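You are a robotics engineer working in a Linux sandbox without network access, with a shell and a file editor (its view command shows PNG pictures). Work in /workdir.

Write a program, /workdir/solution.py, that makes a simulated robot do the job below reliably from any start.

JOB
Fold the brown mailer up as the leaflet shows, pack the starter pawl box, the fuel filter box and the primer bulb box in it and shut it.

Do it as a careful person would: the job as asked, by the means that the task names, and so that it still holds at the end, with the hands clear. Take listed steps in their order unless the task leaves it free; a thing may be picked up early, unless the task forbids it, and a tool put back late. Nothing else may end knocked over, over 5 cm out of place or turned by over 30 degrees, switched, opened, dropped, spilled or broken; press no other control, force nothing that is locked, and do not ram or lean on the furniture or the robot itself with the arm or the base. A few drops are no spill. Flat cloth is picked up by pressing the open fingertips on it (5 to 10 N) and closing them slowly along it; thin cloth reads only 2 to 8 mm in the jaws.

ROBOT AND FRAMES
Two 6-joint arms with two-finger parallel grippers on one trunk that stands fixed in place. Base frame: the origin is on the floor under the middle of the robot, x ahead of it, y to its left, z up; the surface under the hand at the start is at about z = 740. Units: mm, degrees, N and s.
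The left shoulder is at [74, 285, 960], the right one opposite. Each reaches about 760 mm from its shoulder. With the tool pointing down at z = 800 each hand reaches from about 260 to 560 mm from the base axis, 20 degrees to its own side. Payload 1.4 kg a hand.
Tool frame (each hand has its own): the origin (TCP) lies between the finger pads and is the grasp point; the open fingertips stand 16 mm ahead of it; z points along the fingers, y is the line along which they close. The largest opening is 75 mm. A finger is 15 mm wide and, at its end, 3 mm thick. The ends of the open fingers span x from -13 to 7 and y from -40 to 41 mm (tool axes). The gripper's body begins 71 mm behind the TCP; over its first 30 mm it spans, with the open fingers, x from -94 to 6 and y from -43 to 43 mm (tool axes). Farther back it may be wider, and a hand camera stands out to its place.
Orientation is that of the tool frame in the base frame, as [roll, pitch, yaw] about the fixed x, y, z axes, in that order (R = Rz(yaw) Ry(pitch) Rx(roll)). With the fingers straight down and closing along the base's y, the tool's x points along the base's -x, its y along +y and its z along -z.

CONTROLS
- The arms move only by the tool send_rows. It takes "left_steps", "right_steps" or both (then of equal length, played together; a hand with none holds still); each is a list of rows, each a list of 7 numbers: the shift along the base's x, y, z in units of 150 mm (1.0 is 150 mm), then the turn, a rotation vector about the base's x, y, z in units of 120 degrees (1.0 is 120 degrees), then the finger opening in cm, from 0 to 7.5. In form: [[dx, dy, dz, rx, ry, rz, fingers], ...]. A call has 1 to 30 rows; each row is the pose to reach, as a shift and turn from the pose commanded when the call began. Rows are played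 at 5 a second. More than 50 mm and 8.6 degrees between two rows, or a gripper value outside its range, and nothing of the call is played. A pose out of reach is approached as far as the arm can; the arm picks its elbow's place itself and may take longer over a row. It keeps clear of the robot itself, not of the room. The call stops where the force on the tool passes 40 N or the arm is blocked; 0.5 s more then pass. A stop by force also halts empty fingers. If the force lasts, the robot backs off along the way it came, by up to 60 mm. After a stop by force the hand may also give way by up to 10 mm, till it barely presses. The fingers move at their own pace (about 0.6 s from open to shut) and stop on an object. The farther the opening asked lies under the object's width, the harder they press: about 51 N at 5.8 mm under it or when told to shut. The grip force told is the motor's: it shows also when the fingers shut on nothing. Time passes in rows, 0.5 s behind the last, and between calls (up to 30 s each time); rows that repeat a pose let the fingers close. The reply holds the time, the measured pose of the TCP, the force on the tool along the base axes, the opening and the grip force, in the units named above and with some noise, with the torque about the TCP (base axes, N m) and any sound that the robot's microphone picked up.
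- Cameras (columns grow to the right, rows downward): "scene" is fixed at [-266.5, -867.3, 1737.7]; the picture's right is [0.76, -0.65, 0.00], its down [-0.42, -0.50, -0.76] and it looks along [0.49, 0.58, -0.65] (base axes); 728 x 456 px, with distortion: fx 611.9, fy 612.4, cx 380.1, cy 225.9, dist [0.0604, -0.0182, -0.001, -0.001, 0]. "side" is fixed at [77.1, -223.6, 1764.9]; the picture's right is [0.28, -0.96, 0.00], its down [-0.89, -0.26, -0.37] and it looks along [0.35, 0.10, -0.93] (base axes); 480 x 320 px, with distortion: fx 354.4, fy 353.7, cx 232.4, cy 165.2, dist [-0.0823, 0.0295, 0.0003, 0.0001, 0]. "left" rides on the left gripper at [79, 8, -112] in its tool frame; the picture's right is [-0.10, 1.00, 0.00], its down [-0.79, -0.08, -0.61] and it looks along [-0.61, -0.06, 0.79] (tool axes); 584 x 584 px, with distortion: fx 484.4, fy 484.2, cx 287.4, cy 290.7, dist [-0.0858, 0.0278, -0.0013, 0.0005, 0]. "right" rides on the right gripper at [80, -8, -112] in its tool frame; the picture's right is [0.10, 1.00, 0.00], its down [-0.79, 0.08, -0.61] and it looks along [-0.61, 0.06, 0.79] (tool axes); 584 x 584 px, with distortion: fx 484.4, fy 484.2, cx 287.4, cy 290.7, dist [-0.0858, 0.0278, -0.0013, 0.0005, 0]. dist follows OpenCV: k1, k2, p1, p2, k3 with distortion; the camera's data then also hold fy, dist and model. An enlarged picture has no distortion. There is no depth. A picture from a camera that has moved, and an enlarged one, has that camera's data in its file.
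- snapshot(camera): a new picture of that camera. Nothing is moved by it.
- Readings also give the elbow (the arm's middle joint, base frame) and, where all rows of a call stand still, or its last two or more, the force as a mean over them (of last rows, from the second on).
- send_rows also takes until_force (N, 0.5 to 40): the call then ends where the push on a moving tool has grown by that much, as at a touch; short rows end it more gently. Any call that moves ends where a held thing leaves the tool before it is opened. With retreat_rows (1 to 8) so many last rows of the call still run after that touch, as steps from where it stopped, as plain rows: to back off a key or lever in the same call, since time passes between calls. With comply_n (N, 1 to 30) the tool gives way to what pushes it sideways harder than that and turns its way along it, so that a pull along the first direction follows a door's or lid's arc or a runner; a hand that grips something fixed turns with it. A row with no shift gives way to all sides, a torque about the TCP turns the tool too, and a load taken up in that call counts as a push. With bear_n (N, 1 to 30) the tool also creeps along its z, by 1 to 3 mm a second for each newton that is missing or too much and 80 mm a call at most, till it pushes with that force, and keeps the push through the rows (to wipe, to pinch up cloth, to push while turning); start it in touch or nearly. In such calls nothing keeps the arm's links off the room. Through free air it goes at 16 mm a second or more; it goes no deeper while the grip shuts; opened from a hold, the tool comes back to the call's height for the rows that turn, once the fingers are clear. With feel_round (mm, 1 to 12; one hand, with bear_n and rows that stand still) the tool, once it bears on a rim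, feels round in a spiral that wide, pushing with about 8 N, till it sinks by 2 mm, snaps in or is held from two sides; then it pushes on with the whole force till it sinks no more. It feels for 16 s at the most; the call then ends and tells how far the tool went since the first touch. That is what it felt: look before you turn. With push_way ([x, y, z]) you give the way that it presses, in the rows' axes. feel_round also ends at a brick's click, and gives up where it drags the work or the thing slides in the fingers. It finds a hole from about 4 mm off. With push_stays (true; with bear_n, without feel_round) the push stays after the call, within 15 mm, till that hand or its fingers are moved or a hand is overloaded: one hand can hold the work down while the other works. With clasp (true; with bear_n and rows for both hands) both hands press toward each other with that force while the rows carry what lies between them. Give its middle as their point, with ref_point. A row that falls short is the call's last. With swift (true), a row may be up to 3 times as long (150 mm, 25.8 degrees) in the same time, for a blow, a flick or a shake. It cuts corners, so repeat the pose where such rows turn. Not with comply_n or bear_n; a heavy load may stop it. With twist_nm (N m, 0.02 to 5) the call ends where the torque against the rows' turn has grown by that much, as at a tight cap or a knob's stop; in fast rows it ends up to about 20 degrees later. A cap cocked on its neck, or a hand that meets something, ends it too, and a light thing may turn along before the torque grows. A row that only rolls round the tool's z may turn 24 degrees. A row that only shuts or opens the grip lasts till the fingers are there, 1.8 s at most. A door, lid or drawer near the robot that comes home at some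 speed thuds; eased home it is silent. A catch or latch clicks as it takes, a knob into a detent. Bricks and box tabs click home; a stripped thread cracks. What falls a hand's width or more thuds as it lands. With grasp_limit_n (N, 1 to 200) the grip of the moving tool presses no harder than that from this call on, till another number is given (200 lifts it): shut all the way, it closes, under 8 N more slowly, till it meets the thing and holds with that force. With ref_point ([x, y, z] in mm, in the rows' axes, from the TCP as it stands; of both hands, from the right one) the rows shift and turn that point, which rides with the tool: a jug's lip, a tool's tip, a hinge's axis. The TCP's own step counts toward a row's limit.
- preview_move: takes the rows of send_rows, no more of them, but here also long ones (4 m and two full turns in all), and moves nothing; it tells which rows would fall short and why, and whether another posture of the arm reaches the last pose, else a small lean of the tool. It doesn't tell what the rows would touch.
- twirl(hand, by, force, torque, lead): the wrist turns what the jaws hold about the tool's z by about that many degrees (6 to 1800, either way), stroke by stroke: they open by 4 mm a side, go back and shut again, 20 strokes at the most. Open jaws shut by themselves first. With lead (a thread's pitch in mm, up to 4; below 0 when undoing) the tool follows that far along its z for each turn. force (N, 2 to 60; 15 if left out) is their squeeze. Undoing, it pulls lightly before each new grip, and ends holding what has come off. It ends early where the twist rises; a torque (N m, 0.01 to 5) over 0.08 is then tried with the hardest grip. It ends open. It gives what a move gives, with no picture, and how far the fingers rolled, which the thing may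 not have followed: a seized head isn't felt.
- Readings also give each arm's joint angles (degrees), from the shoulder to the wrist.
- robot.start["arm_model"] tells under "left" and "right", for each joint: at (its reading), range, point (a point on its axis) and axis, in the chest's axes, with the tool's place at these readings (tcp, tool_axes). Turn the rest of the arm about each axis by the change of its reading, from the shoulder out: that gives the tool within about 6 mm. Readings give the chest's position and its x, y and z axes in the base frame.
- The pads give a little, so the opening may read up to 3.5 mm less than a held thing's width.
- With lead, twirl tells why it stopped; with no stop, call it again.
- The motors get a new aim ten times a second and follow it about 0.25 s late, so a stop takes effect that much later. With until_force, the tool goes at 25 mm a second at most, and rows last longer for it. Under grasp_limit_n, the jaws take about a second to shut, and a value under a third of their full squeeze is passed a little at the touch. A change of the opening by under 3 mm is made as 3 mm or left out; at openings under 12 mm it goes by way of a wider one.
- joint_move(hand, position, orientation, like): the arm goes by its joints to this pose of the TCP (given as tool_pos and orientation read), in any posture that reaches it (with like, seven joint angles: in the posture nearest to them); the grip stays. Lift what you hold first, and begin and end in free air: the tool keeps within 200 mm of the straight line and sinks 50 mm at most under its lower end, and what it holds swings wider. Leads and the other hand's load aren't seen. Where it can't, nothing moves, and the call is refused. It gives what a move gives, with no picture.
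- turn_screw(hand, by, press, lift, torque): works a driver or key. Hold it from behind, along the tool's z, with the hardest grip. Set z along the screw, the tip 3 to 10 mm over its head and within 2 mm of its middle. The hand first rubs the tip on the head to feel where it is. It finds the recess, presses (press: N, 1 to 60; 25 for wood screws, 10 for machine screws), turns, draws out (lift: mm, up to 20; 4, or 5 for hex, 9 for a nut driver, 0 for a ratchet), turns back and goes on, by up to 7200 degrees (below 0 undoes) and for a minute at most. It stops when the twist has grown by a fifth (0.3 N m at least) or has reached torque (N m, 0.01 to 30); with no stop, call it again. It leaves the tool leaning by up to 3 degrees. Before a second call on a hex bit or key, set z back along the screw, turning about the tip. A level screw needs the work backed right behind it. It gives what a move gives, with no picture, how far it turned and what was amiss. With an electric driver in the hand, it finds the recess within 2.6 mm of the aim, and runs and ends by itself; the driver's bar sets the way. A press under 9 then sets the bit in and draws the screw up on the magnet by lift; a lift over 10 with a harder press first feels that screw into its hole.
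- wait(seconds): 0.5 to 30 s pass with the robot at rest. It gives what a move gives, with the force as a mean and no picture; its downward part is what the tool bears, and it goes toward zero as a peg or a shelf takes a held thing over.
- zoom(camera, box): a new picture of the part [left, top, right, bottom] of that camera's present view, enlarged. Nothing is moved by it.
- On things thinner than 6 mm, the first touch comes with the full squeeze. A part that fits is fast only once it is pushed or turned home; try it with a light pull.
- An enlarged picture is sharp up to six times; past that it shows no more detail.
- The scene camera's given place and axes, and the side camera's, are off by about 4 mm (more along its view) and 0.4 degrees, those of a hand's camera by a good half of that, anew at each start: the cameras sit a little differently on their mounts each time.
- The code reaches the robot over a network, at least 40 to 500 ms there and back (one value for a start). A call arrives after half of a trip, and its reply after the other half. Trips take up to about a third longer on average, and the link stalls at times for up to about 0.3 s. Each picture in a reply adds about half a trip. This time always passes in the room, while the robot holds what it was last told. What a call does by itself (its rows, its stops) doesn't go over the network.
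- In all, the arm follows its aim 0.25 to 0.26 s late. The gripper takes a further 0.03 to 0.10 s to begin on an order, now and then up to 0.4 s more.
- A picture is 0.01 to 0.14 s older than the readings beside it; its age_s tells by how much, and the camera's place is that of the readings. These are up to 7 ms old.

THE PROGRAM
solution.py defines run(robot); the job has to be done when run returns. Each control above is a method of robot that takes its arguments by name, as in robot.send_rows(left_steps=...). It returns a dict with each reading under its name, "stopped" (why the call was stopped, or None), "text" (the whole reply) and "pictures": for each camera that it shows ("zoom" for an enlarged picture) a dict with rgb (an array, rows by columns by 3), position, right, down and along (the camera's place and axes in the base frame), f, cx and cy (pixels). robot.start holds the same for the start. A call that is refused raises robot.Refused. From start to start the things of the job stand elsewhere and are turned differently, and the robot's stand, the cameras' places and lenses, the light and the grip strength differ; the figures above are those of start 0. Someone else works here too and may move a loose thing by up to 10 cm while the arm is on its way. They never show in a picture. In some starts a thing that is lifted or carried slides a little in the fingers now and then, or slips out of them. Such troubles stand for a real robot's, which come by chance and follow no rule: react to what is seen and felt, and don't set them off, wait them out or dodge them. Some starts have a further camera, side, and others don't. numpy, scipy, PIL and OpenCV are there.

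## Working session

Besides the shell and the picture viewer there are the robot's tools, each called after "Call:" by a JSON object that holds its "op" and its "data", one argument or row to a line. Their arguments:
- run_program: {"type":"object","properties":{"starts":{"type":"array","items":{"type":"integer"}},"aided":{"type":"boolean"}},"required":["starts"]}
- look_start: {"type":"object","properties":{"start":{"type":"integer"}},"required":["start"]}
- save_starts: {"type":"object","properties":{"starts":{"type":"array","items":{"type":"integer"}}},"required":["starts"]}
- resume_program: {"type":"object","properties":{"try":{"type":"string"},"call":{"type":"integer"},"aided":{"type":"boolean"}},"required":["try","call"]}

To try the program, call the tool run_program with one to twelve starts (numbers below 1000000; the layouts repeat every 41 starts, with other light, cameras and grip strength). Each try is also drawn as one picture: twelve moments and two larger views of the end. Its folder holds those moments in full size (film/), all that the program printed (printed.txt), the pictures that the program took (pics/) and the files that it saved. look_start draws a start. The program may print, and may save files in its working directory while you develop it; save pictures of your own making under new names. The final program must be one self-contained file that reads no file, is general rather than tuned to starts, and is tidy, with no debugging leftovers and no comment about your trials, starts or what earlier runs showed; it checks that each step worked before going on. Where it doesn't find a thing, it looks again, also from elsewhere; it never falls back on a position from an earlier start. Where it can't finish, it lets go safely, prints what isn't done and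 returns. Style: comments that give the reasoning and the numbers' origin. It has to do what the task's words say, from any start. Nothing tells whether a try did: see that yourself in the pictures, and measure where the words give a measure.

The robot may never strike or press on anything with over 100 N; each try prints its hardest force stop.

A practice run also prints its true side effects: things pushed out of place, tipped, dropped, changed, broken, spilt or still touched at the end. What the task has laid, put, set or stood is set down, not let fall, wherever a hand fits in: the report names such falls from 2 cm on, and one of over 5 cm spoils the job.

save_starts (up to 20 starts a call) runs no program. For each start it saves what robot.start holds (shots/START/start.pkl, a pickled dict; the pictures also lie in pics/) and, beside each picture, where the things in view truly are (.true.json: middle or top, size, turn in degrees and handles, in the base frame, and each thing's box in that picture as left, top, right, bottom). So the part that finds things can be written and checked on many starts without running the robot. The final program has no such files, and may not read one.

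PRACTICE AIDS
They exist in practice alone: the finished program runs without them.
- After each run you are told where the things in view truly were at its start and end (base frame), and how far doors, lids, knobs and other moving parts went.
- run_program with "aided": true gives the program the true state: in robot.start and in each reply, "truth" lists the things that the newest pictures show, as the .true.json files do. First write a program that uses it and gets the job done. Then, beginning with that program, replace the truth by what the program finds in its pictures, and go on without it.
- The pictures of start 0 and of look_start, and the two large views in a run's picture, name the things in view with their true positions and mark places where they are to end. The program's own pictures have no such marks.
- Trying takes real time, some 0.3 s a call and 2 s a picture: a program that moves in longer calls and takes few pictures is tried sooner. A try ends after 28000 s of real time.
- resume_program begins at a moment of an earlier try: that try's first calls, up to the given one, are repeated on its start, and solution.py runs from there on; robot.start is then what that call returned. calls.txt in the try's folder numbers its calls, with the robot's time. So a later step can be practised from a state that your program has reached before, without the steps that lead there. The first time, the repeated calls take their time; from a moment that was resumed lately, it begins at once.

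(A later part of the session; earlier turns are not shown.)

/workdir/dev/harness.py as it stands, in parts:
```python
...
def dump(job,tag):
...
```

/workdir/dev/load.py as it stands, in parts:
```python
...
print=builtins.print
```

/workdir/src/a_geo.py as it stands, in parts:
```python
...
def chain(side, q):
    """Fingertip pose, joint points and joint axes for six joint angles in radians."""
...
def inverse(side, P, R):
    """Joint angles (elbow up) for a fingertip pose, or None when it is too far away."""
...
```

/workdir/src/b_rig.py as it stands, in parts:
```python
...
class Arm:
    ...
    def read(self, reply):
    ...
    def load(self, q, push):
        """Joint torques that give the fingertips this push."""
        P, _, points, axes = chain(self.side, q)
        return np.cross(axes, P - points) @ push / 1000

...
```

```bash
cd /workdir; cat src/a_geo.py src/b_rig.py
```

```text
import cv2
import numpy as np
from scipy.optimize import least_squares
from scipy.spatial import cKDTree
from scipy.spatial.transform import Rotation

BENCH = 740.0
UP = np.array([0.0, 0.0, 1.0])
BACKWARD = np.array([-1.0, 0.0, 0.0])
HANDS = ("left", "right")


class Trouble(Exception):
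    """A step did not work and could not be put right."""


# ---------------------------------------------------------------- geometry

def unit(v):
    v = np.asarray(v, float)
    return v / np.linalg.norm(v)


def turn(axis, degrees):
    return Rotation.from_rotvec(unit(axis) * np.radians(degrees)).as_matrix()


def rotvec(R):
    return Rotation.from_matrix(R).as_rotvec()


def sind(a):
    return np.sin(np.radians(a))


def cosd(a):
    return np.cos(np.radians(a))


def wrap(a, period=360.0):
    return (a + period / 2) % period - period / 2


def cross(a, b):
    return np.array([a[1] * b[2] - a[2] * b[1], a[2] * b[0] - a[0] * b[2], a[0] * b[1] - a[1] * b[0]])


def tool_axes(z, x=None, y=None):
    """Tool orientation with the fingers along z and its x (or y) as near to the given one as can be."""
    z = unit(z)
    if x is None:
        x = cross(y, z)
    x = unit(np.asarray(x, float) - np.dot(x, z) * z)
    return np.stack([x, cross(z, x), z], 1)


# ---------------------------------------------------------------- one arm

# Link lengths from robot.start["arm_model"]. Poses are those of the fingertips' middle, 16 mm ahead of the TCP.
SHOULDER_OUT, UPPER_ARM, FOREARM, FOREARM_DROP, WRIST, TIP_ALONG, TIP_ASIDE = 20, 264, 245, 60, 74, 182.3, 44
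TIP_AHEAD = 16.0


def mount_point(side):
    return np.array([60.0, 300.0 * side, 960.0])


def chain(side, q):
    """Fingertip pose, joint points and joint axes for six joint angles in radians."""
    out = np.array([np.cos(q[0]), np.sin(q[0]), 0])
    across = np.array([-out[1], out[0], 0])

    def ray(a):
        return np.sin(a) * out + np.cos(a) * UP

    base = mount_point(side)
    shoulder = base + SHOULDER_OUT * out
    elbow = shoulder + UPPER_ARM * ray(q[1])
    knuckle = elbow + FOREARM * ray(q[1] + q[2]) + FOREARM_DROP * ray(q[1] + q[2] - np.pi / 2)
    link = ray(q[1] + q[2] + q[3])
    wrist = knuckle + WRIST * link
    z = np.cos(q[4]) * link + np.sin(q[4]) * across
    x0 = cross(across, link)
    x = np.cos(q[5]) * x0 + np.sin(q[5]) * cross(z, x0)
    return (wrist + TIP_ASIDE * x + TIP_ALONG * z, np.stack([x, cross(z, x), z], 1),
            np.array([base, shoulder, elbow, knuckle, wrist, wrist]),
            np.array([UP, across, across, across, -x0, z]))


def inverse(side, P, R):
    """Joint angles (elbow up) for a fingertip pose, or None when it is too far away."""
    w = P - TIP_ASIDE * R[:, 0] - TIP_ALONG * R[:, 2] - mount_point(side)
    swing = np.arctan2(w[1], w[0])
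    out = np.array([np.cos(swing), np.sin(swing), 0])
    across = np.array([-out[1], out[0], 0])
    z = R[:, 2]
    pitch = np.arctan2(-z @ out, -z[2])
    link = -np.sin(pitch) * out - np.cos(pitch) * UP
    knuckle = w - WRIST * link
    r, h = knuckle @ out - SHOULDER_OUT, knuckle[2]
    span, fore = np.hypot(r, h), np.hypot(FOREARM, FOREARM_DROP)
    if not 60 < span < UPPER_ARM + fore:
        return None
    lift = np.arctan2(r, h) - np.arccos((UPPER_ARM ** 2 + span ** 2 - fore ** 2) / (2 * UPPER_ARM * span))
    bend = np.arccos((span ** 2 - UPPER_ARM ** 2 - fore ** 2) / (2 * UPPER_ARM * fore)) + np.arctan2(FOREARM_DROP, FOREARM)
    x0 = cross(across, link)
    return np.array([swing, lift, bend, pitch - lift - bend + np.pi, np.arcsin(np.clip(z @ across, -1, 1)),
                     np.arctan2(cross(x0, R[:, 0]) @ z, x0 @ R[:, 0])])


# Joint ranges from the arm model; the swing is kept to the front and the elbow off its straight end.
LOW = np.radians([-110, -60, 22, -88, -88, -118])
HIGH = np.radians([110, 115, 172, 88, 88, 118])


def margin(q):
    """Degrees left to the nearest joint limit (negative beyond it)."""
    return -90.0 if q is None else float(np.degrees(np.minimum(q - LOW, HIGH - q).min()))


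def weight_torques(side, q):
    """Rough joint torques (N m) from the links' own weight, which bends the arm a little."""
    P, R, points, axes = chain(side, q)
    masses = ((1.2, (points[1] + points[2]) / 2, 1), (1.0, (points[2] + points[3]) / 2, 2),
              (0.4, points[4], 3), (0.9, P + R @ [-35, 0, -116], 5))
    torques = np.zeros(6)
    for mass, at, last in masses:
        arm = at - points[:last + 1]
        torques[:last + 1] += 9.81e-3 * mass * (arm[:, 0] * axes[:last + 1, 1] - arm[:, 1] * axes[:last + 1, 0])
    return torques


class ArmModel:
    """Maps the joint readings of one arm to where its fingertips and camera truly are.

    The numbers are: six joint zero errors, a shift and a tilt of the whole arm, six joint flexibilities (degrees
    per N m), and a shift and a turn of the camera on its mount. Their means and spreads were measured by fitting
    this model to hand-camera pictures of the flat blank.
    """

    MEAN = np.array([0, 0, 0, 0, 0, 0, 0, 0, -2, 0, -1.25, 0, .06, .10, .55, .8, .7, 0, 0, 0, 0, 0, 0])
    SPREAD = np.array([1, .7, .7, 3, 3, 4, 8, 6, 4, .3, .3, .001, .03, .04, .15, .25, .4, 2, 2, 1.5, .2, .2, .2])
    PLAY = np.radians([.12, .02, 0, .02, .03, .05])  # gear play: the link trails its motor by this much

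    def __init__(self, side, numbers=None):
        self.side = side
        x = self.numbers = self.MEAN.copy() if numbers is None else numbers
        self.zero, self.shift, self.flex = np.radians(x[:6]), x[6:9], np.radians(x[11:17])
        self.tilt = Rotation.from_rotvec(np.radians([x[9], x[10], 0])).as_matrix()
        self.camera_shift, self.camera_turn = x[17:20], Rotation.from_rotvec(np.radians(x[20:23])).as_matrix()

    def pose(self, q, way=0, torques=None):
        torques = weight_torques(self.side, q) if torques is None else torques
        P, R = chain(self.side, q + self.zero + self.flex * torques - self.PLAY * way)[:2]
        base = mount_point(self.side)
        return base + self.tilt @ (P - base) + self.shift, self.tilt @ R

    def joints(self, P, R):
        base = mount_point(self.side)
        q = inverse(self.side, base + self.tilt.T @ (P - self.shift - base), self.tilt.T @ R)
        return None if q is None else q - self.zero - self.flex * weight_torques(self.side, q - self.zero)


# ---------------------------------------------------------------- moving the arms

# The joints act as springs (N m per radian) behind some friction (the angle by which each trails its aim).
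STIFFNESS = np.array([80.0, 80, 80, 10, 10, 10])
FRICTION = np.radians([.23, .7, .45, .45, .45, .33])
OPEN = 75.0


class Step:
    """A point on a hand's way: fingertip place, tool axes, opening, and the force to exert there."""

    def __init__(self, P=None, R=None, opening=None, push=(0, 0, 0), finger=0):
        self.P, self.R, self.opening, self.push, self.finger = P, R, opening, np.asarray(push, float), finger


class Arm:
    def __init__(self, name):
        self.name, self.side = name, 1 if name == "left" else -1
        self.model = ArmModel(self.side)
        self.q = self.goal = self.aim = None  # joint angles: as read, as wanted, as commanded
        self.way, self.moved = np.zeros(6), np.zeros(6)
        self.step = None
        self.opening = self.gap = OPEN

    def read(self, reply):
        R = Rotation.from_euler("xyz", reply[self.name + "_orientation"], degrees=True).as_matrix()
        self.read_pose = np.array(reply[self.name + "_tool_pos"]) + TIP_AHEAD * R[:, 2], R
        q = inverse(self.side, *self.read_pose)
        if q is None:
            a = np.array(reply[self.name + "_joint angles"])
            q = np.radians([-self.side * a[0], a[1], a[3], a[4], self.side * (a[5] - 90), -self.side * a[6]])
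        if self.q is not None:
            self.moved = np.where(abs(q - self.q) > np.radians(.1), np.sign(q - self.q), self.moved)
        self.q, self.gap = q, reply[self.name + "_opening"]
        self.force = np.array(reply[self.name + "_ft_force"])

    def pose(self):
        return self.model.pose(self.q, self.moved, weight_torques(self.side, self.q) - self.strain())

    def strain(self):
        """Joint torques beyond friction: what the arm presses with."""
        if self.aim is None:
            return np.zeros(6)
        lag = self.aim - self.q
        return STIFFNESS * (lag - np.clip(lag, -FRICTION, FRICTION))

    def push(self):
        """The force at the fingertips that best explains the strain."""
        P, _, points, axes = chain(self.side, self.q)
        scatter = STIFFNESS * FRICTION
        return np.linalg.lstsq(np.cross(axes, P - points) / 1000 / scatter[:, None], self.strain() / scatter, rcond=None)[0]

    def load(self, q, push):
        """Joint torques that give the fingertips this push."""
        P, _, points, axes = chain(self.side, q)
        return np.cross(axes, P - points) @ push / 1000

    def command(self, q, push):
        """The aim that brings the joints to q: ahead of it by their friction and by the spring the push needs."""
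        change = q - self.goal
        moving = abs(change) > np.radians(.08)
        self.way = np.where(moving, np.sign(change), self.way)
        self.goal = np.where(moving, q, self.goal)
        give = self.load(q, push) * (1 / STIFFNESS + self.model.flex)
        aim = q + self.way * (FRICTION + ArmModel.PLAY) + give
        return np.clip(aim, LOW + np.radians(.7), HIGH - np.radians(.7))


class Rig:
    """Both arms, moved in true coordinates."""

    def __init__(self, robot):
        self.robot = robot
        self.arms = {name: Arm(name) for name in HANDS}
        self.heard = []
        self.take(robot.start)

    def take(self, reply):
        self.reply = reply
        for arm in self.arms.values():
            arm.read(reply)
        self.heard += [line for line in reply["text"].split("\n") if line.startswith("sound")]

    def jump(self, name, P, R):
        """Go by the joints through free air; this also tells exactly what the arm's aim is."""
        arm = self.arms[name]
        q = arm.model.joints(np.asarray(P, float), R)
        tip, axes = chain(arm.side, q)[:2]
        a = np.degrees(q)
        self.take(self.robot.joint_move(
            hand=name, position=(tip - TIP_AHEAD * axes[:, 2]).tolist(),
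            orientation=Rotation.from_matrix(axes).as_euler("xyz", degrees=True).tolist(),
            like=[-arm.side * a[0], a[1], 0, a[2], a[3], 90 + arm.side * a[4], -arm.side * a[5]]))
        arm.goal, arm.aim, arm.way = q, q, np.zeros(6)
        arm.step = Step(np.asarray(P, float), R, arm.opening)

    def move(self, speed=20.0, pause=0, by_joints=False, **ways):
        """Lead the hands through their steps together, at about `speed` mm a row. Tells whether all was played."""
        options = {k: ways.pop(k) for k in list(ways) if k not in HANDS}
        ways = {name: way if isinstance(way, list) else [way] for name, way in ways.items()}
        rows = {name: [] for name in ways}
        for k in range(max(len(way) for way in ways.values())):
            legs = {name: self.leg(name, way[min(k, len(way) - 1)]) for name, way in ways.items()}
            count = max(self.length(name, *leg, speed, by_joints) for name, leg in legs.items())
            for name, (a, b) in legs.items():
                arm = self.arms[name]
                for f in np.arange(1, count + 1) / count:
                    if by_joints:
                        q = (1 - f) * self.solve(name, a.P, a.R) + f * self.solve(name, b.P, b.R)
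                    else:
                        R = Rotation.from_rotvec(f * rotvec(b.R @ a.R.T)).as_matrix() @ a.R
                        q = self.solve(name, a.P + f * (b.P - a.P), R)
                    rows[name].append((arm.command(q, a.push + f * (b.push - a.push)), b.opening))
                arm.step = b
        return self.play({name: r + r[-1:] * pause for name, r in rows.items()}, **options)

    def leg(self, name, step):
        a = self.arms[name].step
        R = a.R if step.R is None else step.R
        opening = a.opening if step.opening is None else step.opening
        P = a.P if step.P is None else np.asarray(step.P, float) - step.finger * opening / 2 * R[:, 1]
        return a, Step(P, R, opening, step.push)

    def length(self, name, a, b, speed, by_joints):
        far = np.linalg.norm(b.P - a.P) + 2.5 * np.linalg.norm(b.push - a.push)
        angle = np.linalg.norm(rotvec(b.R @ a.R.T))
        if by_joints:
            angle = abs(self.solve(name, a.P, a.R) - self.solve(name, b.P, b.R)).max()
        return int(max(1, np.ceil(far / speed), np.ceil(np.degrees(angle) / min(7, speed / 3))))

    def solve(self, name, P, R):
        q = self.arms[name].model.joints(P, R)
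        if margin(q) < -3:
            raise Trouble(f"the {name} hand cannot reach {np.round(P)}")
        return np.clip(q, LOW + np.radians(1), HIGH - np.radians(1))

    def play(self, rows, **options):
        """Send joint aims as rows, split so that none exceeds the 50 mm and 8.6 degrees allowed."""
        def tcp(name, q):
            P, R = chain(self.arms[name].side, q)[:2]
            return P - TIP_AHEAD * R[:, 2], R

        fine = {name: [] for name in rows}
        before = {name: self.arms[name].aim for name in rows}
        for k in range(len(next(iter(rows.values())))):
            ends = [(tcp(name, before[name]), tcp(name, rows[name][k][0])) for name in rows]
            count = int(max(max(np.linalg.norm(b[0] - a[0]) / 44, np.linalg.norm(rotvec(b[1] @ a[1].T)) / .13) for a, b in ends)) + 1
            for name in rows:
                q, opening = rows[name][k]
                fine[name] += [(before[name] + (q - before[name]) * i / count, opening) for i in range(1, count + 1)]
                before[name] = q
        for first in range(0, len(next(iter(fine.values()))), 30):
            steps = {}
            for name, part in fine.items():
                arm, part = self.arms[name], part[first:first + 30]
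                P0, R0 = tcp(name, arm.aim)
                poses = [(*tcp(name, q), opening) for q, opening in part]
                steps[name + "_steps"] = [[*((P - P0) / 150).tolist(), *(np.degrees(rotvec(R @ R0.T)) / 120).tolist(), float(opening) / 10]
                                          for P, R, opening in poses]
                arm.aim, arm.opening = part[-1]
            self.take(self.robot.send_rows(**steps, **options))
            if self.reply["stopped"] or "out of reach" in self.reply["text"]:
                self.lost_track(HANDS if self.reply["stopped"] else fine)
                return False
        return True

    def lost_track(self, names):
        """After a stop the aim is where the arm stands."""
        print("STOP", self.reply["stopped"], [l for l in self.reply["text"].split("\n") if "reach" in l])
        for name in names:
            arm = self.arms[name]
            arm.goal, arm.aim, arm.way = arm.q, arm.q, np.zeros(6)
            arm.step = Step(*arm.pose(), arm.opening)

    def miss(self, name):
        """How far the fingertips are from where they were sent."""
        arm = self.arms[name]
        return arm.pose()[0] - arm.step.P

    def settle(self, *names, within=1.5, tries=4):
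        """In free air: nudge the joints until the fingertips are where they were sent.

        Friction scatters, so a nudge starts out too weak and grows only for a joint that has not got there.
        """
        effort = {name: np.zeros(6) for name in names}
        for _ in range(tries):
            rows = {}
            for name in names:
                arm = self.arms[name]
                if np.linalg.norm(self.miss(name)) < within:
                    continue
                arm.goal = self.solve(name, arm.step.P, arm.step.R)
                error = arm.goal + ArmModel.PLAY * arm.moved - arm.q
                way = np.sign(error) * (abs(error) > np.radians([.1, .1, .1, .15, .15, .3]))
                arm.way = effort[name] = way * np.where(way * effort[name] > 0, abs(effort[name]) + .3, .75)
                rows[name] = [(np.where(way == 0, arm.q, arm.goal + arm.way * (FRICTION + ArmModel.PLAY)), arm.opening)]
            if not rows:
                return
            self.play(rows)
```

```bash
cd /workdir; cat src/c_card.py src/d_cam.py
```

```text
# ---------------------------------------------------------------- the mailer's shape

# Mailer frame: origin under the middle of the floor panel, u to the right, v to the back, z up. Outlines and creases
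# were measured in pictures of the flat blank. Each entry: parent, a point of the crease, the way the panel extends
# from it, and its outline.
THICK = 3.0
MID = THICK / 2


def mirrored(half):
    return half + [(-u, v) for u, v in half[::-1] if u]


def panel_table():
    table = {
        "floor": (None, (0, 0), (0, 0), [(98.3, -56.6), (98.3, 56.6), (-98.3, 56.6), (-98.3, -56.6)]),
        "front": ("floor", (0, -56.5), (0, -1), mirrored([(0, -108.5), (5.3, -110), (9.2, -113.8), (10.7, -119.2), (95.1, -119.2), (95.1, -56.6)])),
        "back": ("floor", (0, 56.5), (0, 1), mirrored([(95.1, 56.6), (95.1, 119.6)])),
        "lid": ("back", (0, 119.6), (0, 1), mirrored([(87.6, 119.6), (87.6, 229.2)])),
        "tuck": ("lid", (0, 229.2), (0, 1), mirrored([(82.5, 229.2), (82.5, 264.2), (81.2, 272.2), (76.3, 279.4), (68.8, 284.1), (61.3, 285.5)])),
    }
    for s, tag in ((1, "R"), (-1, "L")):
        def add(name, parent, crease, outline):
            points = [(s * u, v) for u, v in outline]
            table[name + tag] = (parent, (s * crease, 0), (s, 0), points if s > 0 else points[::-1])

        ear = [(95.1, 59.8), (143.3, 59.8), (146.8, 63.6), (146.8, 101.2), (122.2, 115.2), (95.1, 117.5)]
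        inner = [(168.2, -53.4), (228.7, -50.7), (228.7, -40.5), (231.4, -38.6), (231.4, -20.4), (228.7, -18.6)]
        add("outer", "floor", 98.3, [(98.3, -56.8), (103.3, -57.7), (161.2, -57.7), (161.2, 57.7), (103.3, 57.7), (98.3, 56.8)])
        add("top", "outer" + tag, 161.2, [(161.2, -53.7), (168.2, -53.4), (168.2, 53.4), (161.2, 53.7)])
        add("inner", "top" + tag, 168.2, inner + [(u, -v) for u, v in inner[::-1]])
        add("backear", "back", 94.9, ear)
        add("frontear", "front", 94.9, [(u, -v) for u, v in ear[::-1]])
        add("wing", "lid", 87.0, [(87.6, 122.2), (95.3, 123.3), (105.3, 127.7), (114.5, 134.2), (123.1, 142.8), (132, 154.4),
                                  (140.8, 168.7), (140.8, 203.2), (87.6, 222.2)])
    return table


PANELS = panel_table()


class Mailer:
    """Where the mailer lies and how far each crease is bent."""

    def __init__(self, x, y, yaw, angles=None):
        self.x, self.y, self.yaw = x, y, yaw
        self.angles = dict.fromkeys(PANELS, 0.0) | (angles or {})
        self.axes = turn(UP, yaw)

    def at(self, u, v, z=0.0):
        return np.array([self.x, self.y, BENCH]) + self.axes @ [u, v, z]

    def way(self, u, v, z=0.0):
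        return self.axes @ [u, v, z]

    def local(self, P):
        return (np.asarray(P, float) - self.at(0, 0)) @ self.axes

    def frames(self):
        """For each panel the turn and shift that take its flat (u, v, z) to the room."""
        out = {}
        for name, (parent, crease, outward, _) in PANELS.items():
            if parent is None:
                out[name] = self.axes, self.at(0, 0)
                continue
            R, t = out[parent]
            bend = turn([outward[1], -outward[0], 0], self.angles[name])
            pivot = np.array([*crease, MID])
            out[name] = R @ bend, t + R @ (pivot - bend @ pivot)
        return out


# ---------------------------------------------------------------- cameras

class View:
    """One picture with its camera."""

    def __init__(self, picture):
        self.rgb = picture["rgb"]
        self.K = np.array([[picture["f"], 0, picture["cx"]], [0, picture.get("fy", picture["f"]), picture["cy"]], [0, 0, 1.0]])
        self.dist = np.array(picture.get("dist", [0] * 5), float)
        U, _, Vt = np.linalg.svd(np.array([picture["right"], picture["down"], picture["along"]], float).T)
        self.C, self.R = np.array(picture["position"], float), U @ Vt
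        self.smooth = cv2.GaussianBlur(self.rgb.astype(np.float32), (0, 0), 0.8)
        self.hidden = np.zeros(self.rgb.shape[:2], bool)

    def project(self, X):
        c = (np.asarray(X, float) - self.C) @ self.R
        depth = np.maximum(c[..., 2], 1.0)
        x, y = c[..., 0] / depth, c[..., 1] / depth
        k1, k2, p1, p2, k3 = self.dist
        r2 = np.minimum(x * x + y * y, 1.5)
        gain = 1 + r2 * (k1 + r2 * (k2 + r2 * k3))
        x, y = x * gain + 2 * p1 * x * y + p2 * (r2 + 2 * x * x), y * gain + p1 * (r2 + 2 * y * y) + 2 * p2 * x * y
        return np.stack([self.K[0, 0] * x + self.K[0, 2], self.K[1, 1] * y + self.K[1, 2]], -1)

    def rays(self, pixels):
        """Viewing directions in the camera's own axes."""
        flat = cv2.undistortPointsIter(np.asarray(pixels, float).reshape(-1, 1, 2), self.K, self.dist, None, None, (3, 20, 1e-6))
        return np.c_[flat.reshape(-1, 2), np.ones(len(flat))]

    def hide_own_fingers(self, P, R, opening):
        mask = np.zeros(self.hidden.shape, np.uint8)
        for s in (-1, 1):
            corners = [(x, s * (opening / 2 + y), z) for x, thick, z in ((6, 3, 0), (-4, 3, 0), (7, 28, -72), (-60, 20, -72)) for y in (0, thick)]
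            cv2.fillConvexPoly(mask, cv2.convexHull(self.project(P + np.array(corners) @ R.T).astype(np.int32)), 1)
        mask[int(.76 * len(mask)):] = 1  # the fingers' rail
        self.hidden |= cv2.dilate(mask, np.ones((17, 17), np.uint8)) > 0


def card_outline(view):
    """Sub-pixel points on the border of the brown card, with their outward normals."""
    f = view.smooth
    warmth = f[..., 0] - f[..., 2]
    chroma = warmth / (f.sum(2) + 30)
    likely = (chroma > 0.12) & (f[..., 0] > 70) & ~view.hidden
    if likely.sum() < 200:
        return np.zeros((0, 2)), np.zeros((0, 2))
    level = np.median(warmth[likely])
    card = ((chroma > 0.6 * np.median(chroma[likely])) & (warmth > 0.4 * level)).astype(np.uint8)
    loops = [c[:, 0] for c in cv2.findContours(card, cv2.RETR_LIST, cv2.CHAIN_APPROX_NONE)[0] if len(c) > 15]
    if not loops:
        return np.zeros((0, 2)), np.zeros((0, 2))
    x, y = np.vstack(loops).T
    soft = cv2.GaussianBlur(warmth, (0, 0), 1.0)
    slope = np.c_[cv2.Sobel(soft, cv2.CV_32F, 1, 0)[y, x], cv2.Sobel(soft, cv2.CV_32F, 0, 1)[y, x]] / 8
    steep = np.linalg.norm(slope, axis=1)
    height, width = warmth.shape
    keep = (steep > level * 0.06) & (x > 4) & (y > 4) & (x < width - 5) & (y < height - 5) & ~view.hidden[y, x]
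    pixels, normals = np.c_[x, y][keep].astype(np.float32), -slope[keep] / steep[keep, None]
    if not keep.any():
        return pixels, normals
    offsets = np.arange(-3, 3.01, 0.5, dtype=np.float32)
    probe = pixels[:, None] + offsets[None, :, None] * normals[:, None]
    fall = np.maximum(-np.diff(cv2.remap(f[..., 0], probe[..., 0], probe[..., 1], cv2.INTER_LINEAR)), 0) ** 3 + 1e-6
    return pixels + ((fall @ (offsets[:-1] + .25)) / fall.sum(1))[:, None] * normals, normals


def flat_border():
    """Points and outward normals all round the flat blank and its four slots."""
    shapes = [np.array(p[3], np.float32) for p in PANELS.values()]
    slots = [np.array([(88.9, 17.9), (88.9, 41.4), (93.5, 41.4), (93.5, 17.9)], np.float32)[::su * sv] * np.float32([su, sv])
             for su in (1, -1) for sv in (1, -1)]
    points, normals = [], []
    for k, loop in enumerate(shapes + slots):
        for a, b in zip(loop, np.roll(loop, -1, 0)):
            count = max(1, int(np.linalg.norm(b - a) * 2))
            normal = unit([b[1] - a[1], a[0] - b[0]])
            for p in a + (np.arange(count)[:, None] + .5) / count * (b - a):
                beyond = tuple(map(float, p + 0.7 * normal))
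                if k >= len(shapes) or all(cv2.pointPolygonTest(s, beyond, False) < 0 for s in shapes):
                    points.append(p)
                    normals.append(normal)
    return np.array(points), np.array(normals)


BORDER, BORDER_NORMALS = flat_border()
BORDER_TREE = cKDTree(np.hstack([BORDER, 6 * BORDER_NORMALS]))
AHEAD = np.array([0, 0, 150.0])  # a camera's place is expressed at this point before it, where the fingers work


def camera_over_blank(view, mailer, spread=(15, 5)):
    """Pose of the camera in the flat blank's frame, from the blank's outline; None if it does not fit."""
    pixels, normals = card_outline(view)
    if len(pixels) < 100:
        return None
    rays, beside = view.rays(pixels), view.rays(pixels + np.c_[-normals[:, 1], normals[:, 0]])
    C0, R0 = mailer.local(view.C), mailer.axes.T @ view.R
    prior = np.diag(np.repeat([spread[0], np.radians(spread[1])], 3) ** -2.0)

    def pose(x):
        R = Rotation.from_rotvec(x[3:]).as_matrix() @ R0
        return C0 + (R0 - R) @ AHEAD + x[:3], R

    def on_card(x, r):
        C, R = pose(x)
        d = r @ R.T
        depth = (THICK - C[2]) / np.minimum(d[:, 2], -1e-3)
        return C[:2] + depth[:, None] * d[:, :2], depth

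    x = np.zeros(6)
    typical = np.median(on_card(x, rays)[1])
    grain = max(1.0, typical / view.K[0, 0] / .6)
    for scale in (25, 15, 10, 6, 4, 2, 1, .6, .5, .5):
        scale = max(scale, grain / 2)
        a, depth = on_card(x, rays)
        along = on_card(x, beside)[0] - a
        outward = np.c_[-along[:, 1], along[:, 0]] / np.linalg.norm(along, axis=1)[:, None]
        i = BORDER_TREE.query(np.hstack([a, 6 * outward]))[1]
        ok = (depth < 3 * typical) & ((outward * BORDER_NORMALS[i]).sum(1) > .7) & (np.linalg.norm(a - BORDER[i], axis=1) < 3 * scale + 1)
        if ok.sum() < 60:
            return None
        i, near = i[ok], min(typical, 200 * grain) / depth[ok]

        def gaps(x):
            return ((on_card(x, rays[ok])[0] - BORDER[i]) * BORDER_NORMALS[i]).sum(1) * near

        e = gaps(x)
        weight = 1 / np.hypot(scale, e) / 3
        J = np.stack([(gaps(x + 1e-5 * d) - e) / 1e-5 for d in np.eye(6)], 1) * weight[:, None]
        information = J.T @ J + prior
        x = x - np.linalg.solve(information, J.T @ (e * weight) + prior @ x)
    close = abs(e) < grain
    if close.sum() < 200 or np.sqrt(np.mean(np.minimum(abs(e) / grain, 1) ** 2)) > .42:
        return None
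    return (*pose(x), np.linalg.inv(information))


def fingertip_rays(view, P, R, opening):
    """Viewing directions of the two open fingers' points, dark against the card; None where they don't stand out."""
    brightness = view.smooth.max(2)
    found = []
    for s in (-1, 1):
        x0, y0 = (view.project(P + R @ [5, s * (opening / 2 + 1.6), 0]) - [30, 28]).astype(int)
        window = brightness[y0:y0 + 70, x0:x0 + 60]
        light, dark = np.median(window[:12]), np.percentile(window[45:], 10)
        if light < 1.7 * dark or window[:12].min() < 0.75 * light:
            return None
        _, labels, stats, _ = cv2.connectedComponentsWithStats((window < (light + dark) / 2).astype(np.uint8))
        finger = labels == 1 + stats[1:, 4].argmax()
        top = np.flatnonzero(finger.sum(1) >= 3)[0]
        if top > 55:
            return None
        found.append([x0 + np.flatnonzero(finger[top + 2]).mean(), y0 + top])
    return view.rays(found)


class Sample:
    """One calibration picture: the arm's readings and what its camera saw."""

    def __init__(self, arm, view, fit, tips):
        P, R = chain(arm.side, arm.q)[:2]
        self.name, self.q, self.way, self.torques = arm.name, arm.q, arm.moved, weight_torques(arm.side, arm.q)
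        self.mount = R.T @ (view.C - P), R.T @ view.R
        self.C, self.R, covariance = fit
        # what the model cannot explain: about 0.7 mm and 0.2 degrees
        self.whiten = np.linalg.inv(np.linalg.cholesky(covariance + np.diag(np.repeat([.7, np.radians(.2)], 3) ** 2)))
        self.tips, self.opening = tips, arm.gap


def camera_pose(model, q, way, mount, torques=None):
    P, R = model.pose(q, way, torques)
    return P + R @ (mount[0] + model.camera_shift), R @ model.camera_turn @ mount[1]


def calibrate(arms, samples, mailer, spread=(6, 6, .6)):
    """Fit both arms' models and the blank's place to the samples. Gives the blank and each sample's misfit."""
    n = len(ArmModel.MEAN)

    def unpack(x):
        models = {name: ArmModel(arms[name].side, ArmModel.MEAN + ArmModel.SPREAD * x[k * n:k * n + n]) for k, name in enumerate(HANDS)}
        return models, Mailer(*(np.array([mailer.x, mailer.y, mailer.yaw]) + x[-3:] * spread))

    def misfits(x):
        models, blank = unpack(x)
        out = []
        for s in samples:
            model = models[s.name]
            C, R = camera_pose(model, s.q, s.way, s.mount, s.torques)
            R = blank.axes.T @ R
            pose = s.whiten @ np.r_[blank.local(C) - s.C + (R - s.R) @ AHEAD, rotvec(R @ s.R.T)]
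            tips = np.zeros(4)
            if s.tips is not None:
                points = np.array([[5.7, side * (s.opening / 2 + 1.6), 0] for side in (-1, 1)])
                seen = (points - s.mount[0] - model.camera_shift) @ model.camera_turn @ s.mount[1]
                tips = (seen[:, :2] - seen[:, 2:] * s.tips[:, :2]).ravel() / .8
            out.append(np.r_[pose, tips])
        return np.array(out)

    start = np.r_[np.concatenate([(arms[name].model.numbers - ArmModel.MEAN) / ArmModel.SPREAD for name in HANDS]), 0, 0, 0]
    x = least_squares(lambda x: np.r_[misfits(x).ravel(), x], start, loss="soft_l1", f_scale=2, ftol=1e-3).x
    models, blank = unpack(x)
    for name in HANDS:
        arms[name].model = models[name]
    return blank, np.linalg.norm(misfits(x)[:, :6], axis=1)
```

```bash
cd /workdir; cat src/f_job.py src/g_fold.py dev/harness.py; cat dev/show.sh dev/mont.py
```

```text
# ---------------------------------------------------------------- the job

def leaning(way, degrees, camera):
    """Tool axes for a hand that leans from its fingertips toward `way`, with its camera on the side `camera`."""
    return tool_axes(-cosd(degrees) * UP - sind(degrees) * unit(way), x=camera)


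class Crease:
    """A crease that lies on the bench, with places given by how far out from it and how high they are."""

    def __init__(self, mailer, panel, aside=0.0):
        _, point, outward, _ = PANELS[panel]
        self.out = mailer.way(*outward)
        self.along = cross(UP, self.out)
        self.origin = mailer.at(*point) + aside * self.along

    def at(self, out, up):
        return self.origin + self.way(out, up)

    def way(self, out, up):
        return out * self.out + up * UP

    def polar(self, radius, angle, behind=0.0):
        """A point on the panel when bent by `angle`, or `behind` its middle plane on the outer side."""
        return self.at(0, MID) + self.turned(radius, behind, angle)

    def turned(self, radial, behind, angle):
        return self.way(radial * cosd(angle) + behind * sind(angle), radial * sind(angle) - behind * cosd(angle))


class Job:
    def __init__(self, robot):
        self.rig = Rig(robot)
        self.mailer = None
        self.samples = []

    def rest(self, name):
        side = self.rig.arms[name].side
        return Step([250, 430 * side, BENCH + 200], leaning([-1, 0, 0], 10, [-1, -.3 * side, 0]), OPEN)

    def park(self, *names):
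        self.rig.move(**{name: self.rest(name) for name in names}, by_joints=True, speed=40)

    def hand_view(self, name):
        arm = self.rig.arms[name]
        view = View(self.rig.robot.snapshot(camera=name)["pictures"][name])
        view.hide_own_fingers(*arm.read_pose, arm.gap)
        return view

    def survey_poses(self, name, count):
        """Hand poses that look at the flat blank and differ as much as can be in their joint angles."""
        arm, m = self.rig.arms[name], self.mailer
        random = np.random.default_rng(0)
        found = []
        for _ in range(4000):
            P = m.at(random.uniform(-200, 200), random.uniform(-150, 230), random.uniform(55, 150))
            heading = np.radians(random.uniform(-120, 120) - 30 * arm.side)
            R = tool_axes([random.uniform(-.2, 1), -arm.side * random.uniform(-.3, 1.3), -1], x=[-np.cos(heading), -np.sin(heading), 0])
            camera, sight = P + R @ [80, 0, -128], R @ [-.61, 0, .79]
            body = P + np.array([[-94, 43, -87], [-94, -43, -87], [105, 0, -128], [-44, 0, -200]]) @ R.T
            if sight[2] > -.7 or body[:, 0].min() < 200 or body[:, 2].min() < BENCH + 80 or np.linalg.norm((body - m.at(0, 0))[:, :2], axis=1).max() > 300:
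                continue
            seen = ((np.c_[BORDER, np.zeros(len(BORDER))][::20] - m.local(camera)) @ m.axes.T) @ np.stack([R @ [-.79, 0, -.61], R[:, 1], sight], 1)
            seen = seen[:, :2] / seen[:, 2:]
            seen = seen[(seen[:, 0] > -.55) & (seen[:, 0] < -.08) & (abs(seen[:, 1]) < .55)]
            q = arm.model.joints(P, R)
            if len(seen) >= 22 and seen.std(0).min() > .09 and margin(q) > 5 and (P[1] - m.y) * arm.side > -80:
                found.append((q, Step(P, R, OPEN)))
            if len(found) == 80:
                break
        joints = np.array([q for q, _ in found]) / np.radians([20, 20, 25, 30, 25, 70])
        chosen = [int(np.linalg.norm(joints - joints.mean(0), axis=1).argmin())]
        while len(chosen) < min(count, len(found)):
            chosen.append(int(np.linalg.norm(joints[:, None] - joints[chosen], axis=2).min(1).argmax()))
        return [found[i][1] for i in sorted(chosen, key=lambda i: joints[i, 5])]

    def survey(self, spread=(6, 6, .6)):
        """Look at the flat blank from many hand poses and learn from it where the hands truly are."""
        for name in HANDS:
            arm = self.rig.arms[name]
            for step in self.survey_poses(name, 8):
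                self.rig.move(**{name: step}, by_joints=True, speed=35, pause=1)
                view = self.hand_view(name)
                fit = camera_over_blank(view, self.mailer)
                if fit is not None:
                    self.samples.append(Sample(arm, view, fit, fingertip_rays(view, *arm.read_pose, arm.gap)))
            self.park(name)
        self.mailer, misfit = calibrate(self.rig.arms, self.samples, self.mailer, spread)
        print("survey", [s.name[0] for s in self.samples], misfit)

    def best_axes(self, name, places, choices):
        """Of several tool orientations, the one that keeps the arm farthest from its limits at all the places."""
        model = self.rig.arms[name].model
        return max(choices, key=lambda R: min(margin(model.joints(P, R)) for P in places))

    # ------------------------------------------------------------ basic moves on the card

    def hold(self, name, P, R, force=22.0, opening=12.0):
        """Come down on P and keep pressing there, so that the mailer stays put."""
        rig = self.rig
        rig.move(**{name: Step(P + 90 * UP, R, opening)}, by_joints=True, speed=35)
        rig.move(**{name: Step(P + 10 * UP)})
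        rig.settle(name)
        rig.move(**{name: [Step(P), Step(P, push=-force * UP)]}, speed=12, pause=1)

    def crack(self, name, crease, radius, top, squeeze, lift):
        """Bend a flat flap up to `top` degrees by friction, so that it keeps a gap to the bench.

        One finger stands on the bench and presses its pad against the flap's cut edge. The pad must be nearly
        upright to meet the 3 mm edge at its foot; a lean of 4.5 degrees just keeps the other finger off the card.
        """
        rig = self.rig
        R = leaning(crease.out, 4, BACKWARD)
        outer = np.sign(R[:, 1] @ crease.out)
        rig.move(**{name: Step(crease.at(radius + 10, 60), R, 70, finger=outer)}, by_joints=True, speed=35)
        rig.move(**{name: Step(crease.at(radius + 10, 10), finger=outer)})
        rig.settle(name)
        rig.move(**{name: [Step(crease.at(radius + 10, 0), push=-4 * UP, finger=outer),
                           Step(crease.at(radius, 0), push=crease.way(-squeeze, -4), finger=outer)]}, speed=8, pause=1)
        rig.move(**{name: [Step(crease.polar(radius, angle, 1), push=crease.turned(-squeeze, -lift * min(1, .3 + angle / 15), angle), finger=outer)
                           for angle in np.linspace(0, top, 9)[1:]]}, speed=3)
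        self.note('cracked', name)
        rig.move(**{name: [Step(crease.polar(radius, top, 1), finger=outer), Step(crease.polar(radius + 20, top), finger=outer)]})

    def slide(self, name, goal, spot=(0, 0), force=14.0):
        """Press both fingertips on the mailer at `spot` and draw it over the bench to `goal`."""
        rig, start = self.rig, self.mailer
        angle = wrap(goal.yaw - start.yaw)
        R = turn(UP, -angle / 2) @ leaning(BACKWARD, 0, BACKWARD)
        self.hold(name, start.at(*spot, THICK), R, force, 70)
        P0, R0 = rig.arms[name].pose()
        spot, heading = start.local(P0), np.degrees(np.arctan2(R0[1, 0], R0[0, 0]))

        def carried():
            P, R = rig.arms[name].pose()
            yaw = start.yaw + wrap(np.degrees(np.arctan2(R[1, 0], R[0, 0])) - heading)
            return Mailer(*(P - turn(UP, yaw) @ spot)[:2], yaw, start.angles)

        end = goal.at(spot[0], spot[1], THICK)
        way = end - start.at(spot[0], spot[1], THICK)
        drag = .35 * force * way / max(np.linalg.norm(way), 10)
        rig.move(**{name: [Step(push=drag - force * UP), Step(end, turn(UP, angle) @ R, push=drag - force * UP)]}, speed=12, pause=1)
        self.note('dragged', name)
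        rig.move(**{name: Step(push=-force * UP)}, speed=12)
        self.mailer = carried()
        print('carried', self.mailer.x, self.mailer.y, self.mailer.yaw)
        P = rig.arms[name].pose()[0]
        rig.move(**{name: [Step(P), Step(P + 40 * UP)]}, speed=12)


# ======== development harness
import pickle, base64, zlib, time
np.set_printoptions(precision=1, suppress=True, linewidth=200)
def print(*a):
    with open('log.txt','a') as f: f.write(' '.join(str(x) for x in a)+'\n')
def truth(r): return {t['name'].replace('brown mailer ','').replace('brown mailer','M'):t for t in r.get('truth',[])}
SHORT={'front wall':'F','back wall':'B','lid':'L','tuck flap':'T','right outer wall':'RO','right wall top':'RT','right inner wall':'RI','left outer wall':'LO','left wall top':'LT','left inner wall':'LI','right front ear':'RFe','right back ear':'RBe','left front ear':'LFe','left back ear':'LBe','right lid wing':'Rw','left lid wing':'Lw'}
def angles(r):
    t=truth(r); m=t.get('M',{})
    return f"M{[int(x) for x in m.get('centre',[])]} {m.get('yaw')} t{m.get('tilt')} "+' '.join(f"{SHORT[k]}={t[k]['now']:.1f}" for k in SHORT if k in t and abs(t[k]['now'])>0.4)
class Rec:
    def __init__(s,robot): s._r=robot; s.start=robot.start; s.Refused=robot.Refused; s.log=[('start',{},robot.start)]
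    def __getattr__(s,n):
        if n.startswith('__'): raise AttributeError(n)
        def f(**k):
            r=getattr(s._r,n)(**k); s.log.append((n,k,r)); return r
        return f
    def save(s): pickle.dump(s.log,open('rec.pkl','wb'))
def true_mailer(r):
    t=truth(r); m=t['M']; M=Mailer(*m['centre'][:2],m['yaw'])
    for k,n in NAMES.items():
        if k in t: M.angles[n]=t[k]['now']
    return M
NAMES={'front wall':'front','back wall':'back','lid':'lid','tuck flap':'tuck','right outer wall':'outerR','right wall top':'topR','right inner wall':'innerR','left outer wall':'outerL','left wall top':'topL','left inner wall':'innerL','right front ear':'frontearR','right back ear':'backearR','left front ear':'frontearL','left back ear':'backearL','right lid wing':'wingR','left lid wing':'wingL'}
def dump(job,tag):
    r=job.rig.robot; job.rig.robot=None; rep=job.rig.reply; job.rig.reply=None
    def flat(o):
        if isinstance(o,(Rig,Arm,ArmModel,Step,Mailer,Sample,Job)): return {'__c':type(o).__name__,**{k:flat(v) for k,v in o.__dict__.items()}}
        if isinstance(o,dict): return {k:flat(v) for k,v in o.items()}
        if isinstance(o,list): return [flat(v) for v in o]
        return o
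    open(f'state_{tag}.txt','w').write(base64.b85encode(zlib.compress(pickle.dumps(flat(job)))).decode())
    job.rig.robot=r; job.rig.reply=rep; print('CHECKPOINT',tag,'clock',rep['clock'],'calls',len(r.log)-1)
def restore(robot,text):
    def un(o):
        if isinstance(o,dict) and '__c' in o:
            x=object.__new__(globals()[o['__c']]); x.__dict__.update({k:un(v) for k,v in o.items() if k!='__c'}); return x
        if isinstance(o,dict): return {k:un(v) for k,v in o.items()}
        if isinstance(o,list): return [un(v) for v in o]
        return o
    job=un(pickle.loads(zlib.decompress(base64.b85decode(text)))); fresh=Job(robot)
    for k,v in fresh.__dict__.items(): job.__dict__.setdefault(k,v)
    for k,v in fresh.rig.__dict__.items(): job.rig.__dict__.setdefault(k,v)
    job.rig.robot=robot; job.rig.reply=robot.start; return job
def say(job,tag,*hands):
    g=job.rig; m=job.mailer
    print(tag,*[f"{h[0]} {m.local(g.arms[h].pose()[0])} miss {g.miss(h)@m.axes} F{g.arms[h].push()@m.axes} o{g.arms[h].gap:.0f}" for h in hands],angles(g.reply),*g.heard); g.heard.clear()
def peek(job,X,half=70,cam='scene'):
    v=View(PICS[cam]); c=v.project(X); H,W=v.rgb.shape[:2]; hw=half*W/H; c=np.clip(c,[hw,half],[W-hw,H-half])
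    return job.rig.robot.zoom(camera=cam,box=[int(c[0]-hw),int(c[1]-half),int(c[0]+hw),int(c[1]+half)])
Job.note=lambda j,tag,*h: say(j,tag,*h)
#!/bin/bash
d=$(ls -dt /workdir/runs/* | head -1); echo $d; date; cat $d/log.txt 2>/dev/null || find $d -name log.txt -exec cat {} \;
tail -5 $d/printed.txt
import sys,glob,cv2,numpy as np,os
# usage: mont.py run cols width [pattern|indices]
run=sys.argv[1]
if run=='last': run=sorted(glob.glob('/workdir/runs/*'),key=os.path.getmtime)[-1]
else: run=sorted(glob.glob(f'/workdir/runs/{run}*'))[0]
cols=int(sys.argv[2]); W=int(sys.argv[3])
fs=sorted(glob.glob(run+'/pics/*.png'))
fs=[f for f in fs if not os.path.basename(f).startswith('000')]
for a in sys.argv[4:]:
    if a=='film': fs=sorted(glob.glob(run+'/film/*.png'))
    elif ':' in a: fs=fs[slice(*[int(x) if x else None for x in a.split(':')])]
    elif a[0].isdigit(): fs=[fs[int(x)] for x in a.split(',') if x]
    else: fs=[f for f in fs if any(x in os.path.basename(f) for x in a.split(','))]
ims=[]
for f in fs:
    im=cv2.imread(f); im=cv2.resize(im,(W,int(im.shape[0]*W/im.shape[1])),interpolation=cv2.INTER_AREA)
    cv2.putText(im,os.path.basename(f)[:-4],(3,14),0,0.5,(0,255,255),1); ims.append(im)
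rows=[]
for i in range(0,len(ims),cols):
    r=ims[i:i+cols]; H=max(x.shape[0] for x in r)
    r=[np.pad(x,((0,H-x.shape[0]),(0,0),(0,0))) for x in r]+[np.zeros((H,W,3),np.uint8)]*(cols-len(r))
    rows.append(np.hstack(r))
cv2.imwrite('/tmp/m.png',np.vstack(rows)); print(run,len(ims))
```

```bash
cd /workdir; cat /tmp/e.py; python3 - <<'E'
import pickle,numpy as np
k=pickle.load(open('runs/029_start2/keep.pkl','rb'))
print(len(k))
for e in k[:6]: print(e[0],np.round(e[1],2).tolist(),e[2],e[3],e[4][[0,-1]],e[5][:600]);print()
E
cat dev/load.py
```

```text
import re
def run(robot):
    robot=Rec(robot); j=restore(robot,STATE); g=j.rig
    rnd=np.random.default_rng(1); out=[]
    for H in HANDS:
        a=g.arms[H]; s=a.side
        g.move(**{H:Step([430,200*s,BENCH+120],leaning(BACKWARD,0,BACKWARD))},by_joints=True,speed=40)
        P0,R0=chain(s,a.aim)[:2]; T0=P0-16*R0[:,2]; n=0
        while n<(110 if H=='right' else 40):
            lean=rnd.uniform(0,65); az=np.radians(rnd.uniform(-130,130)); cam=np.radians(rnd.uniform(-100,100))
            R=leaning([-np.cos(az),np.sin(az),0],lean,[-np.cos(cam),np.sin(cam),0])
            y=s*rnd.uniform(-120,560); z=BENCH+rnd.uniform(-60,130)
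            xs=np.arange(450,160,-10.); 
            ok=[margin(inverse(s,np.array([x,y,z]),R))>2 for x in xs]
            if not any(ok[:8]): continue
            i=ok.index(True); k=i
            while k<len(xs) and ok[k]: k+=1
            xs=xs[i:k]
            if len(xs)<12: continue
            rows=[[*((np.array([x,y,z])-16*R[:,2]-T0)/150).tolist(),*(np.degrees(rotvec(R@R0.T))/120).tolist(),7.0] for x in xs]
            n+=1
            try: t=robot.preview_move(**{H+'_steps':rows})['text']
            except robot.Refused as e: t='REF '+str(e)
            out.append((H,R,y,z,xs,t))
            if n<4: print(t[:700])
        j.park(H)
    pickle.dump(out,open('keep.pkl','wb'))
150
left [[-0.96, -0.28, 0.04], [-0.26, 0.85, -0.46], [0.1, -0.45, -0.89]] 253.72370761768047 685.236231516183 [450. 170.] left hand would fall short: row 20, 21, 22, 23, 24, 25, 26, 27, 28, 29 (row 20: the arm would meet the robot's body; short by 10.0 mm and 0.0 degrees; no clear posture reaches the last pose from here)

left [[-0.51, -0.44, 0.74], [-0.75, 0.65, -0.13], [-0.42, -0.62, -0.66]] 416.13151833131496 737.6070175654125 [450. 170.] left hand would fall short: row 14, 15, 16, 17, 18, 19, 20, 21, 22, 23, 24, 25, 26, 27, 28, 29 (row 14: the arm would meet the robot's body; short by 5.0 mm and 0.0 degrees; no clear posture reaches the last pose from here)

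left [[-0.91, -0.04, 0.41], [0.25, 0.73, 0.63], [-0.32, 0.68, -0.66]] 546.9012958648423 862.7148667961195 [450. 170.] every row is in reach

left [[-0.45, -0.53, 0.72], [-0.84, 0.53, -0.14], [-0.31, -0.66, -0.68]] -10.756634032913738 864.2858285110651 [450. 260.] every row is in reach

left [[-0.93, 0.37, -0.09], [0.26, 0.8, 0.54], [0.28, 0.48, -0.83]] 408.14451775276257 796.4706272000777 [450. 170.] left hand would fall short: row 28, 29 (row 28: the arm would meet the robot's body; short by 7.0 mm and 0.0 degrees; no clear posture reaches the last pose from here)

left [[-0.97, 0.24, -0.02], [0.19, 0.72, -0.66], [-0.15, -0.65, -0.75]] 56.86626446131177 839.5774889959677 [450. 170.] every row is in reach

import glob,os,builtins
for _f in sorted(glob.glob('/workdir/src/*.py'))+['/workdir/dev/harness.py']: exec(compile(open(_f).read(),_f,'exec'))
print=builtins.print
```

View /workdir/start0/pics/000_scene.png

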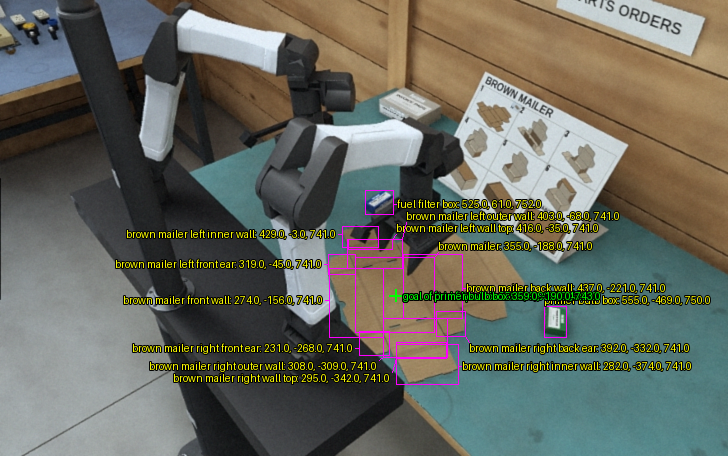

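```bash
cd /workdir; cat > /tmp/k.py <<'E'
exec(open('dev/load.py').read())
import pickle,re
k=pickle.load(open('runs/029_start2/keep.pkl','rb'))
B=[];OK=[]
for H,R,y,z,xs,t in k:
    s=1 if H=='left' else -1
    m=re.search(r'\(row (\d+): ([^;]*); short by ([\d.]+) mm and ([\d.]+)',t)
    if not m:
        OK.append((s,R,np.array([xs[-1],y,z])));continue
    r=int(m[1]); 
    if 'body' not in m[2]: print('other',m[2]); continue
    x=xs[r-1]+float(m[3])
    B.append((s,R,np.array([x,y,z]),r,float(m[3]),float(m[4])))
print(len(B),len(OK))
for s,R,P,r,sh,an in sorted(B,key=lambda b:b[2][1]*b[0]):
    cam=P+R@[80,8*s,-128]; q=inverse(s,P,R); pts=chain(s,q)[2]
    rail=P+np.array([[-44,43,-100],[-44,-43,-100]])@R.T
    print(s,r,sh,an,'tip',P.round(),'cam',cam.round(),'wr',pts[4].round(),'kn',pts[3].round(),'rail',rail[rail[:,0].argmin()].round())
pickle.dump((B,OK),open('/tmp/B.pkl','wb'))
E
python3 /tmp/k.py
```

```text
Traceback (most recent call last):
  File "/tmp/k.py", line 1, in <module>
    exec(open('dev/load.py').read())
    ~~~~^^^^^^^^^^^^^^^^^^^^^^^^^^^^
  File "<string>", line 2, in <module>
  File "/workdir/src/g_fold.py", line 4
    def hold(self, name, P, R, force=22.0, opening=12.0):
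IndentationError: unexpected indent
```

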